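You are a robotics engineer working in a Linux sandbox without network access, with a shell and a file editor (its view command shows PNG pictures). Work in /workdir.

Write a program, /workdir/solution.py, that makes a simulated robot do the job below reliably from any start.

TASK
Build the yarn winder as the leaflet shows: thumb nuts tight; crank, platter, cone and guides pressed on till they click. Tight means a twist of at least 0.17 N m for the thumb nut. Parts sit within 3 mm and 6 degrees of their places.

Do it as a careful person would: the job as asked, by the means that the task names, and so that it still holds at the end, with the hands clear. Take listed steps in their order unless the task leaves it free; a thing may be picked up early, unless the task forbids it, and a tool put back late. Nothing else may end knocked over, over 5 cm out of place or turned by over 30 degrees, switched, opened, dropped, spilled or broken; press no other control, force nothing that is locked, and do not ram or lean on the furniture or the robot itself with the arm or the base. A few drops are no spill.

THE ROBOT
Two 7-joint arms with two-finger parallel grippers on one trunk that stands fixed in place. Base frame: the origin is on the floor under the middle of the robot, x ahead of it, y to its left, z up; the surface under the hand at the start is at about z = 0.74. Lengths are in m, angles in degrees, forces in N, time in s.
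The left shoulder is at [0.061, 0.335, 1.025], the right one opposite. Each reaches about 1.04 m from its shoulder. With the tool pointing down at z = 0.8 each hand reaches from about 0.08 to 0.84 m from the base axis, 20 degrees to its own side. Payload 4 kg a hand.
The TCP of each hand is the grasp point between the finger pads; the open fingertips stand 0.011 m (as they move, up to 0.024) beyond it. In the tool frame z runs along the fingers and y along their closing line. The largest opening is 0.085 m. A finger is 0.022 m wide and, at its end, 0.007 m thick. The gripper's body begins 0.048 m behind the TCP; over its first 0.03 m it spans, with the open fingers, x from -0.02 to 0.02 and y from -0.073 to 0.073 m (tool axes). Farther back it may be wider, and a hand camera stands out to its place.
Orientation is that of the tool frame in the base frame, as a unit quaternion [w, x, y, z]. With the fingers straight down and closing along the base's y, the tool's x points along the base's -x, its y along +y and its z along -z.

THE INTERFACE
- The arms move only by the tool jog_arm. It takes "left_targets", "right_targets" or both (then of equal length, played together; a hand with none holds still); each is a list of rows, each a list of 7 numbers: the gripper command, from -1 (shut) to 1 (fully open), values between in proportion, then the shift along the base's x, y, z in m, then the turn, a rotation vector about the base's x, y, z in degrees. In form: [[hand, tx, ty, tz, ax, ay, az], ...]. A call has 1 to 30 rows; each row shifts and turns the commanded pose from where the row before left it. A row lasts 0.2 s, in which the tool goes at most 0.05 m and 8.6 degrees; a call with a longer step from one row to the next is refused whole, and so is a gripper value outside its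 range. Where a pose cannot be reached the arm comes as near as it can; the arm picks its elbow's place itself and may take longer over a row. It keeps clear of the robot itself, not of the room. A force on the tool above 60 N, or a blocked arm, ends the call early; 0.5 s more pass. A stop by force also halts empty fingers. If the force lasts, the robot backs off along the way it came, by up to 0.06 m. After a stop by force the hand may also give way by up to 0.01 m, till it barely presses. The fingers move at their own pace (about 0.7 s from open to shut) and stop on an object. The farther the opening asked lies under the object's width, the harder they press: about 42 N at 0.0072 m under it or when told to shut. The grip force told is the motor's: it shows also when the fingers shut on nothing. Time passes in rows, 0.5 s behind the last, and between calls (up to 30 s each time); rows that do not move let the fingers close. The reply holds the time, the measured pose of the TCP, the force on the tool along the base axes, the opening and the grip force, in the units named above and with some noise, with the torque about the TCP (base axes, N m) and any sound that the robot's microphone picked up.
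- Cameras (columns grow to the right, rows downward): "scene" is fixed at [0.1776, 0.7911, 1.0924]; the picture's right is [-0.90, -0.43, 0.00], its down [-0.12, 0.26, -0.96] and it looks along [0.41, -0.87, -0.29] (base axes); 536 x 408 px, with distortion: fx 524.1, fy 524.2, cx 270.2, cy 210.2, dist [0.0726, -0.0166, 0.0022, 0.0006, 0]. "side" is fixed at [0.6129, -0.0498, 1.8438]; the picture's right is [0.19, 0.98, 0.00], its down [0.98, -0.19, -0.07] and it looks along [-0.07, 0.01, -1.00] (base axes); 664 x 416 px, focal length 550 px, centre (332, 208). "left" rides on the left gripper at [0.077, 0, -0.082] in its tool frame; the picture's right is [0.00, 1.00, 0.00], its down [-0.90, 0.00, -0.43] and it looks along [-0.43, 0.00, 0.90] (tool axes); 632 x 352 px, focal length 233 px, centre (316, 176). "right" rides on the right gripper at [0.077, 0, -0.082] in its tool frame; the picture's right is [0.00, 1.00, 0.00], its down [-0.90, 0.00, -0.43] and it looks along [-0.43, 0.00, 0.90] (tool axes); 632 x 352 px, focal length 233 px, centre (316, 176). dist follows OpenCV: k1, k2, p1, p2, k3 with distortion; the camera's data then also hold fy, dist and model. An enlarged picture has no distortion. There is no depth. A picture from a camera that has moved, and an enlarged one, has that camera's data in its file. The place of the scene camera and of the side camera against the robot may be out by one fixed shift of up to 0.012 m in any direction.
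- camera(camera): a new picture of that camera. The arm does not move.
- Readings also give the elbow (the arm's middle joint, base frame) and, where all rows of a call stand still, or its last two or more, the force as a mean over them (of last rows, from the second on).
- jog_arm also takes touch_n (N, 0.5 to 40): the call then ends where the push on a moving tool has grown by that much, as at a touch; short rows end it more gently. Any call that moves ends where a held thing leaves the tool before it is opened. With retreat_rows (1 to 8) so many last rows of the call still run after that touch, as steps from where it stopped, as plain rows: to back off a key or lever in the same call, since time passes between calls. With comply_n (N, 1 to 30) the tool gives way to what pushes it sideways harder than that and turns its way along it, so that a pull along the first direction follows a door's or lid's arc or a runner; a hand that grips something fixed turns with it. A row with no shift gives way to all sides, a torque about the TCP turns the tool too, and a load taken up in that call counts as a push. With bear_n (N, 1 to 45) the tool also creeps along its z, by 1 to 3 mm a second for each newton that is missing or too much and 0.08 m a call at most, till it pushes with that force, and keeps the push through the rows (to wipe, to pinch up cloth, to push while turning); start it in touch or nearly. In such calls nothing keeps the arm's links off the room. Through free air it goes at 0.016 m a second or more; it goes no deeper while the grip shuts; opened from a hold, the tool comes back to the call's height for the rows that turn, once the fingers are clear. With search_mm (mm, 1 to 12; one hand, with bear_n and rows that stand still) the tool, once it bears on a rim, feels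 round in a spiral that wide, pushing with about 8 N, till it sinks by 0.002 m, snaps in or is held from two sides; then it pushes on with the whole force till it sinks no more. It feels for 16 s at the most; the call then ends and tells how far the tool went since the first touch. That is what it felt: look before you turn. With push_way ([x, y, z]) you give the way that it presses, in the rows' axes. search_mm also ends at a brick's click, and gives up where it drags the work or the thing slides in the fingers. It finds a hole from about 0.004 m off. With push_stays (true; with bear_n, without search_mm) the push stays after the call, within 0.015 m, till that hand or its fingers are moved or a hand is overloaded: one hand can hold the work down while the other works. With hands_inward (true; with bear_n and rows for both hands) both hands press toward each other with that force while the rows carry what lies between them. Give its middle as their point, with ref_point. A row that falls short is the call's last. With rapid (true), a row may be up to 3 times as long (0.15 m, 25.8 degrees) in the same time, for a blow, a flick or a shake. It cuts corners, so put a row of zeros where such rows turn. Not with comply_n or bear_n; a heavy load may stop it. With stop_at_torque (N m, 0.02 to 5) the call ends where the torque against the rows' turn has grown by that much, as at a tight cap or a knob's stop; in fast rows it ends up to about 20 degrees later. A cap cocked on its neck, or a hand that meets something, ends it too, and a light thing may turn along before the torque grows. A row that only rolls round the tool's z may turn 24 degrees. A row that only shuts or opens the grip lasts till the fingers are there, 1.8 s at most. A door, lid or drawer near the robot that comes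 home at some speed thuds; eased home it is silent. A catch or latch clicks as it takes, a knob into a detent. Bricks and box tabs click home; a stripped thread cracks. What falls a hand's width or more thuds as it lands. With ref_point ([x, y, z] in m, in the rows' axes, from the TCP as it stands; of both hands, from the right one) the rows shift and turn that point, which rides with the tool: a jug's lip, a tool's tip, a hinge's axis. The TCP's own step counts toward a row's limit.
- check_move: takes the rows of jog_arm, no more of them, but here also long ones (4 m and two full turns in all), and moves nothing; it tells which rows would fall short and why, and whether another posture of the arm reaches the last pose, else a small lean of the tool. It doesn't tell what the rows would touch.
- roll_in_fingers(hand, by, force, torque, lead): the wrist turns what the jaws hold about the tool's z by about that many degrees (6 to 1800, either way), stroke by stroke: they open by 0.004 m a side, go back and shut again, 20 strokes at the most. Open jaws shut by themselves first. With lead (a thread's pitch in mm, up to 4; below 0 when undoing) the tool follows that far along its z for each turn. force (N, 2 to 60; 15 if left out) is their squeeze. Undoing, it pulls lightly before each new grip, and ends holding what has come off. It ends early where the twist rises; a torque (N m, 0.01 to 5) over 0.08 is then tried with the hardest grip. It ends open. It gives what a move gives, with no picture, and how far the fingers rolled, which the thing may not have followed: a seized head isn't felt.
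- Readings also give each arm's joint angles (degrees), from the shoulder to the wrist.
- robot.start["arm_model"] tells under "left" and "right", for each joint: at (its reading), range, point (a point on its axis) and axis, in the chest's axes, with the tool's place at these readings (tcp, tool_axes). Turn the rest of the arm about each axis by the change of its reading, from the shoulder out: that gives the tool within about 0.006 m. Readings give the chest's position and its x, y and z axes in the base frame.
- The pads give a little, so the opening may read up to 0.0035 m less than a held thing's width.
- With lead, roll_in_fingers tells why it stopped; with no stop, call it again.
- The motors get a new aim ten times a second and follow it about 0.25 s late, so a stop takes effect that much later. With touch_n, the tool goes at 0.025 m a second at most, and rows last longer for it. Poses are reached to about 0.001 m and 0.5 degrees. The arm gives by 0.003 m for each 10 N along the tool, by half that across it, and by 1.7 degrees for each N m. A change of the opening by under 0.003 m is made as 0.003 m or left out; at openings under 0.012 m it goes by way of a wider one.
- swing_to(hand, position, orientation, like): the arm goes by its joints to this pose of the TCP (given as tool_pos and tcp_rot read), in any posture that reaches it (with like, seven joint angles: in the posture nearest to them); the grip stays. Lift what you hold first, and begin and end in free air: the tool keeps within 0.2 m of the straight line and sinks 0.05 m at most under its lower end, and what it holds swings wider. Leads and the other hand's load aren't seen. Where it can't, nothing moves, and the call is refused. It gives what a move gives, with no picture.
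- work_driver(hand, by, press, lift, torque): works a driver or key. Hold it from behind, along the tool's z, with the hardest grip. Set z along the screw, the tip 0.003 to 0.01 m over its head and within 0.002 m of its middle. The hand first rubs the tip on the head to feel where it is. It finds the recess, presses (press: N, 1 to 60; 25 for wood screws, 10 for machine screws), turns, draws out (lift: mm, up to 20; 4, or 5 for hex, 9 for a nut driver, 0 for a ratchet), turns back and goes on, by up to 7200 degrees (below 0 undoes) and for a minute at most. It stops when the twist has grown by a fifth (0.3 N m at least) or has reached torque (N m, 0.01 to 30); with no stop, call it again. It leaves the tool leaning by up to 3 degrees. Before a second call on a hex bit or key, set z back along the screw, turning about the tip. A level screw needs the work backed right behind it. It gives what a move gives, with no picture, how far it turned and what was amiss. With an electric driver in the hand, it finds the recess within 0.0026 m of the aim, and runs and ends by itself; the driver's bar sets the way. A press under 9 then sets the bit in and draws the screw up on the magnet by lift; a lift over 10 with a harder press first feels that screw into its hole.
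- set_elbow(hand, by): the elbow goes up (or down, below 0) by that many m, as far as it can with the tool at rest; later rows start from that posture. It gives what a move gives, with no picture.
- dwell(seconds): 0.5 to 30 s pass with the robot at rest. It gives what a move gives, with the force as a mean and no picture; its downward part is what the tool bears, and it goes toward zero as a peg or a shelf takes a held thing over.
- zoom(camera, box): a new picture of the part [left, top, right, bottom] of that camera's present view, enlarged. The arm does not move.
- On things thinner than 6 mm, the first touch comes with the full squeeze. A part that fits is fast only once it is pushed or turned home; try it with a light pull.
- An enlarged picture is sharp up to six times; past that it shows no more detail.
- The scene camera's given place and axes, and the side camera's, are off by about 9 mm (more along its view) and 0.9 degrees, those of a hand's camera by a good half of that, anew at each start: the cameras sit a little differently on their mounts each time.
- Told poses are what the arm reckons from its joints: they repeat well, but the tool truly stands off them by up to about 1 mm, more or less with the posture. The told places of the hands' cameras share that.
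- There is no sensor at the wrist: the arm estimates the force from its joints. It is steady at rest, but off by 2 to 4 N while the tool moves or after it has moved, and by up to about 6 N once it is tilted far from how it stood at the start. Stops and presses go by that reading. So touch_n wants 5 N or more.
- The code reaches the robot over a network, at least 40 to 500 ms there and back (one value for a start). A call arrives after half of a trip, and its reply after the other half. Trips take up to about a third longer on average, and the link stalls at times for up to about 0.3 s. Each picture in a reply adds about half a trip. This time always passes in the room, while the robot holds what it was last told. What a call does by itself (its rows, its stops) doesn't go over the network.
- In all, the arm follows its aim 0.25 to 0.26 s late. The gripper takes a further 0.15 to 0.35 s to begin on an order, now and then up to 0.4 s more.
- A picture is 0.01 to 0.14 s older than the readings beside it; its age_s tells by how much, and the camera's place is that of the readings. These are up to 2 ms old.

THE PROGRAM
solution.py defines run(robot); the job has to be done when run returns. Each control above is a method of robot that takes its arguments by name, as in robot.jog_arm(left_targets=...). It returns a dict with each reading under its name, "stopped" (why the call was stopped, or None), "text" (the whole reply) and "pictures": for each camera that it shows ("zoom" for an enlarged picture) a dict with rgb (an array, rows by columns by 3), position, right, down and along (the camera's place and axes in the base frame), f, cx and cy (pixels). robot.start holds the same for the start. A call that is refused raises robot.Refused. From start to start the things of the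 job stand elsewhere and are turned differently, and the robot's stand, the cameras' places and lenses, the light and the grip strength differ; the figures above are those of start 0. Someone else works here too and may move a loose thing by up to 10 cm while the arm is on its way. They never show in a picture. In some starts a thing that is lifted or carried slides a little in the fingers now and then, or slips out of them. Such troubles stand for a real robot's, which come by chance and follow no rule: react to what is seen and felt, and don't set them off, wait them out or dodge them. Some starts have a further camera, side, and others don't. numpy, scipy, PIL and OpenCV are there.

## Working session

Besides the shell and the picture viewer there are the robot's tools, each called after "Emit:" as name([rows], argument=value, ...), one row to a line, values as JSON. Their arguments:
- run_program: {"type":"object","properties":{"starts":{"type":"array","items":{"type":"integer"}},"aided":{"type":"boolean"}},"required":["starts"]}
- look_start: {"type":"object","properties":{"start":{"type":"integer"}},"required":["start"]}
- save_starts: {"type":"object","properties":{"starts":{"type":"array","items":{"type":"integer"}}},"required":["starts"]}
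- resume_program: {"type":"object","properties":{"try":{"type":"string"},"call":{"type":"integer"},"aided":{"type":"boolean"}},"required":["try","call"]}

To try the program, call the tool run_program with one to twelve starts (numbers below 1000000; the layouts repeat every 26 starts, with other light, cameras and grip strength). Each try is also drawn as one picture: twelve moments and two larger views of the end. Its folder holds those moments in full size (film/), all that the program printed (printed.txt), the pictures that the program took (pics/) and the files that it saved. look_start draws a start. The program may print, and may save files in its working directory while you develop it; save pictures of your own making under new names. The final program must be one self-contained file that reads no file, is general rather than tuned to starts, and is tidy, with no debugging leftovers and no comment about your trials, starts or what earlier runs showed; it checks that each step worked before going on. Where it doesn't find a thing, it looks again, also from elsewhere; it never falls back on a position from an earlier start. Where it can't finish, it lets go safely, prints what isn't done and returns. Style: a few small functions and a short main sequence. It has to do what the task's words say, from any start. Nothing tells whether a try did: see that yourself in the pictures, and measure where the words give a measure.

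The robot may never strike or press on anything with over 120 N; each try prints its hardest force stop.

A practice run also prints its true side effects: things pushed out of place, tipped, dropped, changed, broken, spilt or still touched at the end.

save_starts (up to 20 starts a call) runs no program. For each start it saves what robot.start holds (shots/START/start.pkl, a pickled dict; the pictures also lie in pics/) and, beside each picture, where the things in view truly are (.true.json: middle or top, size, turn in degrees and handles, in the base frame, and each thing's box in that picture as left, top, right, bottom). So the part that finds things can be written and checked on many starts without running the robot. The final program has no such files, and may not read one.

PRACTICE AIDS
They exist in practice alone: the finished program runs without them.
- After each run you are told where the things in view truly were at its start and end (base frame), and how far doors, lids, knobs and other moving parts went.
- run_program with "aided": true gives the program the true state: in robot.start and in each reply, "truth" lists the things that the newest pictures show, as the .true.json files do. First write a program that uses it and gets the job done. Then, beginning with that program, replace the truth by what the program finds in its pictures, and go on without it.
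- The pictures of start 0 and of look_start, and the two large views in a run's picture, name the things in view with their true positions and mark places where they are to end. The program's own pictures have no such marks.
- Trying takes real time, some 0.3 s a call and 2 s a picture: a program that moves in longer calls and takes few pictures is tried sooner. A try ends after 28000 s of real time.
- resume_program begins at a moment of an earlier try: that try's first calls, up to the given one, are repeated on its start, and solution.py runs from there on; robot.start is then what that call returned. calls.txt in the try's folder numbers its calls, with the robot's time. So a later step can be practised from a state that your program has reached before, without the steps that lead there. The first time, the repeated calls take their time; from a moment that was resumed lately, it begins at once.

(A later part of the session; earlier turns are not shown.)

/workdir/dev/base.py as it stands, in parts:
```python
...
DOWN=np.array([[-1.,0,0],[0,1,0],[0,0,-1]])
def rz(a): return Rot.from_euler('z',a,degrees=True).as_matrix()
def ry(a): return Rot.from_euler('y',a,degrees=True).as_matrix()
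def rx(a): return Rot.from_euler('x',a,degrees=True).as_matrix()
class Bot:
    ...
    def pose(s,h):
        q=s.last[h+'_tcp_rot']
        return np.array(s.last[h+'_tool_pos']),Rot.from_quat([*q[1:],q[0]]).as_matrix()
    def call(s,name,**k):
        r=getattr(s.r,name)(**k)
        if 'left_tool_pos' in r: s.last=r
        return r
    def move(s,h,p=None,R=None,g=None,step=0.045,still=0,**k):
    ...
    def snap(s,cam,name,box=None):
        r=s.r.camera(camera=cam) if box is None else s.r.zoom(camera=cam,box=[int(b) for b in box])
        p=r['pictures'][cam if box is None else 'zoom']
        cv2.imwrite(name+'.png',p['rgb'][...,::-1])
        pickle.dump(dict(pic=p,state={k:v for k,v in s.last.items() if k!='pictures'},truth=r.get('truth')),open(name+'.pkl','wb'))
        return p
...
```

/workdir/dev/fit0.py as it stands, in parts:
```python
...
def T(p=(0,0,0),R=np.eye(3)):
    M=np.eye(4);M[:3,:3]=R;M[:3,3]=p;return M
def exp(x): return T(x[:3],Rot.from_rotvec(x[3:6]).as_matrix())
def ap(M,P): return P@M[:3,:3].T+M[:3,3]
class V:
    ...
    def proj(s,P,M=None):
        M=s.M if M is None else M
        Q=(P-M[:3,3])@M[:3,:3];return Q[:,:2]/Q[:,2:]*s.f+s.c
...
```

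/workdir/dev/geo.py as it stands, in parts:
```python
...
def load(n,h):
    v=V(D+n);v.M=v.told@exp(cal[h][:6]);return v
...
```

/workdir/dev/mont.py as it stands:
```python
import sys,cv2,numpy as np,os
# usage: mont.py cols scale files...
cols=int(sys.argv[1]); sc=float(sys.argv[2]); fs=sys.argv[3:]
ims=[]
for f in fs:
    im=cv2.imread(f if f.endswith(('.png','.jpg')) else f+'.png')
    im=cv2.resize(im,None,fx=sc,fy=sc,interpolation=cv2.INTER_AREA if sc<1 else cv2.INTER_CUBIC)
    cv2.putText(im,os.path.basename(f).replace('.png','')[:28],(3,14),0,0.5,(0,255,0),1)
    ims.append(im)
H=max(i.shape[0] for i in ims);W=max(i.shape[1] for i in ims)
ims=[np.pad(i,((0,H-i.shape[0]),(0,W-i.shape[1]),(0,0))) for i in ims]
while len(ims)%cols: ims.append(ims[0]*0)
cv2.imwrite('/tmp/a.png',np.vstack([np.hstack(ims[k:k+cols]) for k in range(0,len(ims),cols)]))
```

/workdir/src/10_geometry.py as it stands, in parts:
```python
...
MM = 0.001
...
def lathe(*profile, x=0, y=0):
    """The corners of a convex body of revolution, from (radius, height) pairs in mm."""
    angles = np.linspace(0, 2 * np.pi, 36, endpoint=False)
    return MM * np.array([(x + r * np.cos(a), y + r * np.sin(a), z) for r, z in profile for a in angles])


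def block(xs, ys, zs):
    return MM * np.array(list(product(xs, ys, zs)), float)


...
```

```bash
cd /workdir; cat dev/base.py > solution.py; cat >> solution.py <<'E'
import time
def posture(h,p,R):
    s=1 if h=='left' else -1
    w=np.array(p)-0.309*R[:,2]-[0.06,0.33*s,1.025];r=np.linalg.norm(w);a,b=0.4208,0.3143
    bend=np.arccos((r*r-a*a-b*b)/(2*a*b));az=np.arctan2(w[1],w[0]);pi=np.arccos(w[2]/r)-np.arctan2(b*np.sin(bend),a+b*np.cos(bend))
    rest=(rz(np.degrees(az))@ry(np.degrees(pi+bend))).T@R@rz(180)
    j=Rot.from_matrix(rest).as_euler('ZYZ',degrees=True)
    return [float(x) for x in (-s*np.degrees(az),np.degrees(pi),0,np.degrees(bend),s*j[0],j[1],s*j[2])]
def swing(b,h,p,R):
    q=Rot.from_matrix(R).as_quat();like=posture(h,p,R);t=time.time()
    r=b.call('swing_to',hand=h,position=list(p),orientation=[float(q[3]),*map(float,q[:3])],like=like)
    print(h,np.round(like),r[h+'_joint angles'],r['time'],np.round(b.pose(h)[0]-p,4),r['stopped'],round(time.time()-t,1))
    return r
def run(robot):
    b=Bot(robot)
    r=swing(b,'right',[0.4,-0.45,1.05],rz(90)@DOWN);print(r['text'])
    swing(b,'left',[0.5,0.1,0.95],rz(90)@DOWN)
    for i in range(3):
        r=robot.camera(camera='left');print(list(r),r['pictures']['left']['position'],r['pictures']['left']['along'])
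    for p,R in (([0.55,-0.05,0.9],rz(180)@DOWN),([0.6,0.4,0.9],rz(270)@DOWN),([0.6,0.4,0.9],rz(170)@DOWN),([0.7,0.1,0.9],ry(-30)@rz(120)@DOWN),([0.5,0.2,0.9],rz(60)@DOWN)):
        r=b.move('left',p,R);print(np.round(posture('left',p,R)),r['left_joint angles'],r['time'],np.round(b.pose('left')[0]-p,4),np.round(Rot.from_matrix(R@b.pose('left')[1].T).as_rotvec(degrees=True),2))
        r=b.call('dwell',seconds=0.5);print('      ',np.round(b.pose('left')[0]-p,4))
    swing(b,'left',[0.5,0.2,0.9],rz(60)@DOWN)
    # gripper shape as the other hand sees it
    swing(b,'left',[0.5,0.12,0.92],rz(90)@DOWN)
    R=rx(115)@rz(270)@DOWN
    for yaw,g in ((90,1),(180,1),(180,-0.5),(180,-1)):
        b.move('left',None,rz(yaw)@DOWN,g=g,still=5)
        if yaw==90:
            R=rx(64.5)@rz(90)@DOWN
            swing(b,'right',[0.5,-0.16,1.0],R)
        print(b.last['left_opening'])
        b.snap('right',f'grip{yaw}_{g}');b.snap('left',f'own{yaw}_{g}')
    b.move('left',None,rz(90)@DOWN,g=-0.5,still=5);b.snap('right','grip90_half')
E
```

```text
(no output)
```

Emit:
run_program(starts=[0])

```text
start 0: the program ran to its end; ended at 62 s after 32 calls; force stops 0; side effects: none; picture: runs/005_start0/film.png
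truly, at the start (base frame, m): large gear middle [0.488, -0.279, 0.775], turned 167.0 degrees; idler gear middle [0.793, 0.264, 0.755], turned 179.0 degrees; small gear middle [0.548, 0.372, 0.775], turned 164.0 degrees; gear plate middle [0.723, -0.048, 0.765], turned -90.0 degrees; thumb nut middle [0.711, 0.239, 0.757], turned -179.0 degrees; yarn guide middle [0.683, 0.335, 0.803], turned -90.0 degrees; thumb nut middle [0.656, -0.459, 0.757], turned 46.0 degrees; yarn guide middle [0.683, -0.415, 0.803], turned -90.0 degrees; crank middle [0.51, -0.383, 0.761], turned -105.0 degrees; platter middle [0.454, -0.017, 0.762], turned 41.0 degrees; winding cone middle [0.72, -0.229, 0.768], turned -159.0 degrees; winder base middle [0.588, -0.04, 0.779], turned -90.0 degrees; yarn winder board middle [0.623, -0.04, 0.753], turned -90.0 degrees; pink tray middle [0.558, -0.595, 0.751], turned 0.0 degrees; yarn winder leaflet middle [0.88, -0.06, 0.873], turned -89.0 degrees
truly, at the end (base frame, m): large gear middle [0.488, -0.279, 0.775], turned 167.0 degrees; idler gear middle [0.793, 0.264, 0.755], turned 179.0 degrees; small gear middle [0.548, 0.372, 0.775], turned 164.0 degrees; gear plate middle [0.723, -0.048, 0.765], turned -90.0 degrees; thumb nut middle [0.711, 0.239, 0.757], turned -179.0 degrees; yarn guide middle [0.683, 0.335, 0.803], turned -90.0 degrees; thumb nut middle [0.656, -0.459, 0.757], turned 46.0 degrees; yarn guide middle [0.683, -0.415, 0.803], turned -90.0 degrees; crank middle [0.51, -0.383, 0.761], turned -105.0 degrees; platter middle [0.454, -0.017, 0.762], turned 41.0 degrees; winding cone middle [0.72, -0.229, 0.768], turned -159.0 degrees; winder base middle [0.588, -0.04, 0.779], turned -90.0 degrees; yarn winder board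 middle [0.623, -0.04, 0.753], turned -90.0 degrees; yarn winder leaflet middle [0.88, -0.06, 0.873], turned -89.0 degrees
right [-19.   8.   0.  97.  -0.  75. -71.] [-16.2, 7.8, 4.1, 97.3, -0.5, 75.0, -69.7] 5.0 [-0.0001 -0.0005 -0.0002] None 2.8
time: 5.0
left_tool_pos: [0.5303, 0.1174, 1.0038]
left_tcp_rot: [0.0, 0.001, 1.0, 0.0]
left_ft_force: [0.4, 0.1, 0.1]
left_torque: [-0.03, 0.07, -0.05]
left_opening: 0.0851
left_gripper_force: 0.0
left_joint angles: [7.6, 33.3, -29.7, 73.0, 16.2, 77.8, 143.4]
left_elbow: [0.2871, 0.3059, 1.3782]
right_tool_pos: [0.3999, -0.4505, 1.0498]
right_tcp_rot: [-0.001, -0.706, 0.708, 0.001]
right_ft_force: [0.3, -0.4, -1.7]
right_torque: [0.26, 0.08, 0.08]
right_opening: 0.0851
right_gripper_force: 0.1
right_joint angles: [-16.2, 7.8, 4.1, 97.3, -0.5, 75.0, -69.7]
right_elbow: [0.114, -0.3507, 1.4419]
chest position: [-0.0001, -0.0, 1.0247]
chest axes: [[1.0, 0.0, 0.0], [0.0, 1.0, 0.0], [0.0, 0.0, 1.0]]
left [28. 30.  0. 84.  0. 65. 62.] [25.9, 30.1, -2.5, 84.3, 1.4, 65.7, 61.6] 10.1 [ 0.0002  0.0002 -0.0004] None 3.0
['stopped', 'text', 'taken', 'pictures'] [0.4999 0.0234 1.0301] [ 5.000e-04  4.303e-01 -9.027e-01]
['stopped', 'text', 'taken', 'pictures'] [0.4998 0.0233 1.0303] [ 9.000e-04  4.302e-01 -9.028e-01]
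['stopped', 'text', 'taken', 'pictures'] [0.4999 0.0233 1.0304] [ 0.0011  0.4301 -0.9028]
[ 38.  49.   0.  57.  -0.  73. -38.] [45.9, 49.8, 19.0, 57.7, -14.8, 74.7, -29.4] 14.3 [-0.0007 -0.0004  0.0005] [-0.11  0.   -0.11]
       [-0.001  -0.0005  0.0007]
[ -7.  39.   0.  78.   0.  63. -83.] [14.9, 43.4, 41.5, 79.1, -29.4, 68.4, -60.5] 19.3 [ 0.0002 -0.0005 -0.0005] [ 0.  0. -0.]
       [ 0.0002 -0.0005 -0.0008]
[-7. 39.  0. 78.  0. 63. 17.] [2.0, 39.3, 16.6, 78.6, -11.5, 63.7, 25.7] 24.7 [ 0.     -0.0003  0.0003] [-0.23  0.02 -0.48]
       [ 0.     -0.0003  0.0005]
[25. 41.  0. 83. 25. 31. 16.] [32.8, 41.0, 13.4, 83.6, 6.7, 28.6, 30.2] 29.1 [ 0.      0.0018 -0.0003] [0.13 0.17 0.07]
       [ 0.0001  0.0019 -0.0002]
[ 16.  29.   0.  97.   0.  54. 104.] [5.9, 30.6, -16.0, 95.6, 9.9, 55.7, 94.8] 33.7 [ 0.0001 -0.0019 -0.0002] [-0.28 -0.43  0.16]
       [ 0.0002 -0.0017 -0.0002]
left [ 16.  29.   0.  97.   0.  54. 104.] [14.9, 29.0, -2.0, 96.9, 1.2, 53.9, 102.8] 36.6 [ 0.0002  0.0002 -0.0006] None 0.8
left [26. 31.  0. 89.  0. 60. 64.] [25.3, 30.8, -0.3, 89.2, 0.4, 59.9, 64.1] 39.5 [ 0.0001 -0.0005 -0.0003] None 1.7
right [-14.  35.   0. 103. -63.  80. -41.] [-14.0, 35.3, 0.1, 102.8, -62.6, 79.9, -41.2] 45.6 [-0.0004  0.0001  0.0001] None 2.4
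0.0851
0.0851
0.0216
0.0
```

```bash
cd /workdir/runs/005_start0; python3 ../../dev/mont.py 3 1 grip90_1 grip90_half grip180_1 grip180_-0.5 grip180_-1 own180_1 own180_-0.5 own180_-1
```

```text
(no output)
```

View /tmp/a.png

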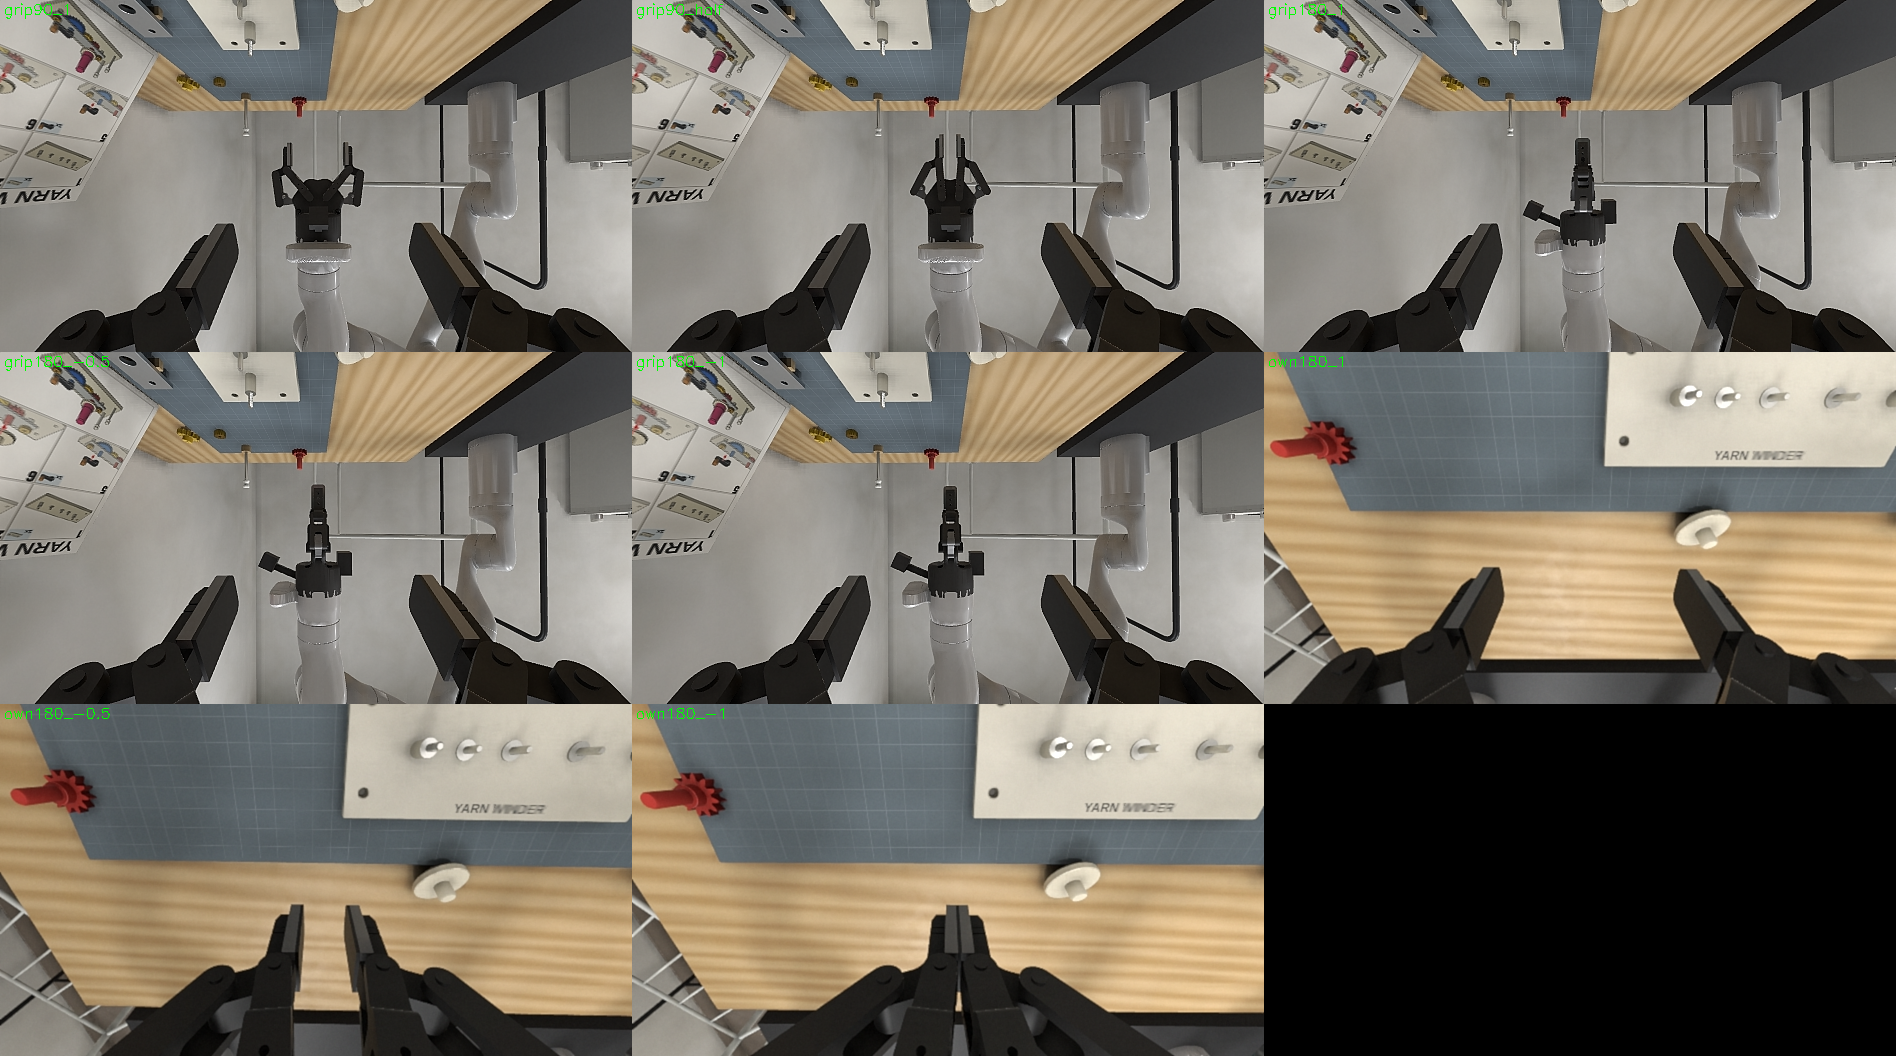

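```bash
cd /workdir/dev; cat > grip0.py <<'E'
import sys;sys.path.insert(0,'.')
from fit0 import *
exec(open('../src/10_geometry.py').read())
cal=pickle.load(open('cal0.pkl','rb'))
def fingertip(o): return 24-57+np.sqrt(57**2-(o/2-5.5)**2)
def gripper(o):
    h,t=o/2,fingertip(o)
    def prof(w,*yz): return [MM*np.array([(x,s*y,z) for x in (-w,w) for y,z in yz],float) for s in (-1,1)]
    return (prof(11,(h,t),(h+7,t),(h+12,t-12),(h+14,t-38),(h,t-38))
      +prof(14,(h+2,t-36),(h+28,t-46),(h+31,t-58),(63+h*0.24,-78),(0,-78),(0,-48) if h<20 else (h-20,-48))
      +[block((-20,20),(-40,40),(-80,-48)),lathe((40,-75),(47,-130),(47,-330)),block((-60,0),(-25,25),(-115,-70)),block((0,100),(-20,20),(-115,-70)),block((0,85),(-48,48),(-160,-120))])
ims=[]
for n,cam in (('grip90_1','right'),('grip90_half','right'),('grip180_-0.5','right'),('own180_1','left'),('own180_-0.5','left'),('own180_-1','left')):
    v=V('../runs/005_start0/'+n);v.M=v.told@exp(cal[cam][:6]);q=v.state['left_tcp_rot']
    M=T(v.state['left_tool_pos'],Rot.from_quat([*q[1:],q[0]]).as_matrix())
    g=gripper(v.state['left_opening']*1000)
    if cam=='left':g=g[:4]
    sc=4 if cam=='right' else 2
    im=cv2.resize(v.rgb[...,::-1].copy(),None,fx=sc,fy=sc,interpolation=cv2.INTER_CUBIC)
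    im=np.clip(255*(im/255.)**0.6,0,255).astype(np.uint8)
    for s in g:
        uv=(v.proj(ap(M,s))+.5)*sc;cv2.polylines(im,[cv2.convexHull(np.clip(uv,-5000,5000).astype(np.int32))],True,(0,255,0),1)
    ims.append(im[500:1100,960:1592] if cam=='right' else im[304:704,316:948])
cv2.imwrite('/tmp/a.png',np.vstack([np.hstack(ims[:3]),np.hstack(ims[3:])]))
E
python3 grip0.py
```

```text
(no output)
```

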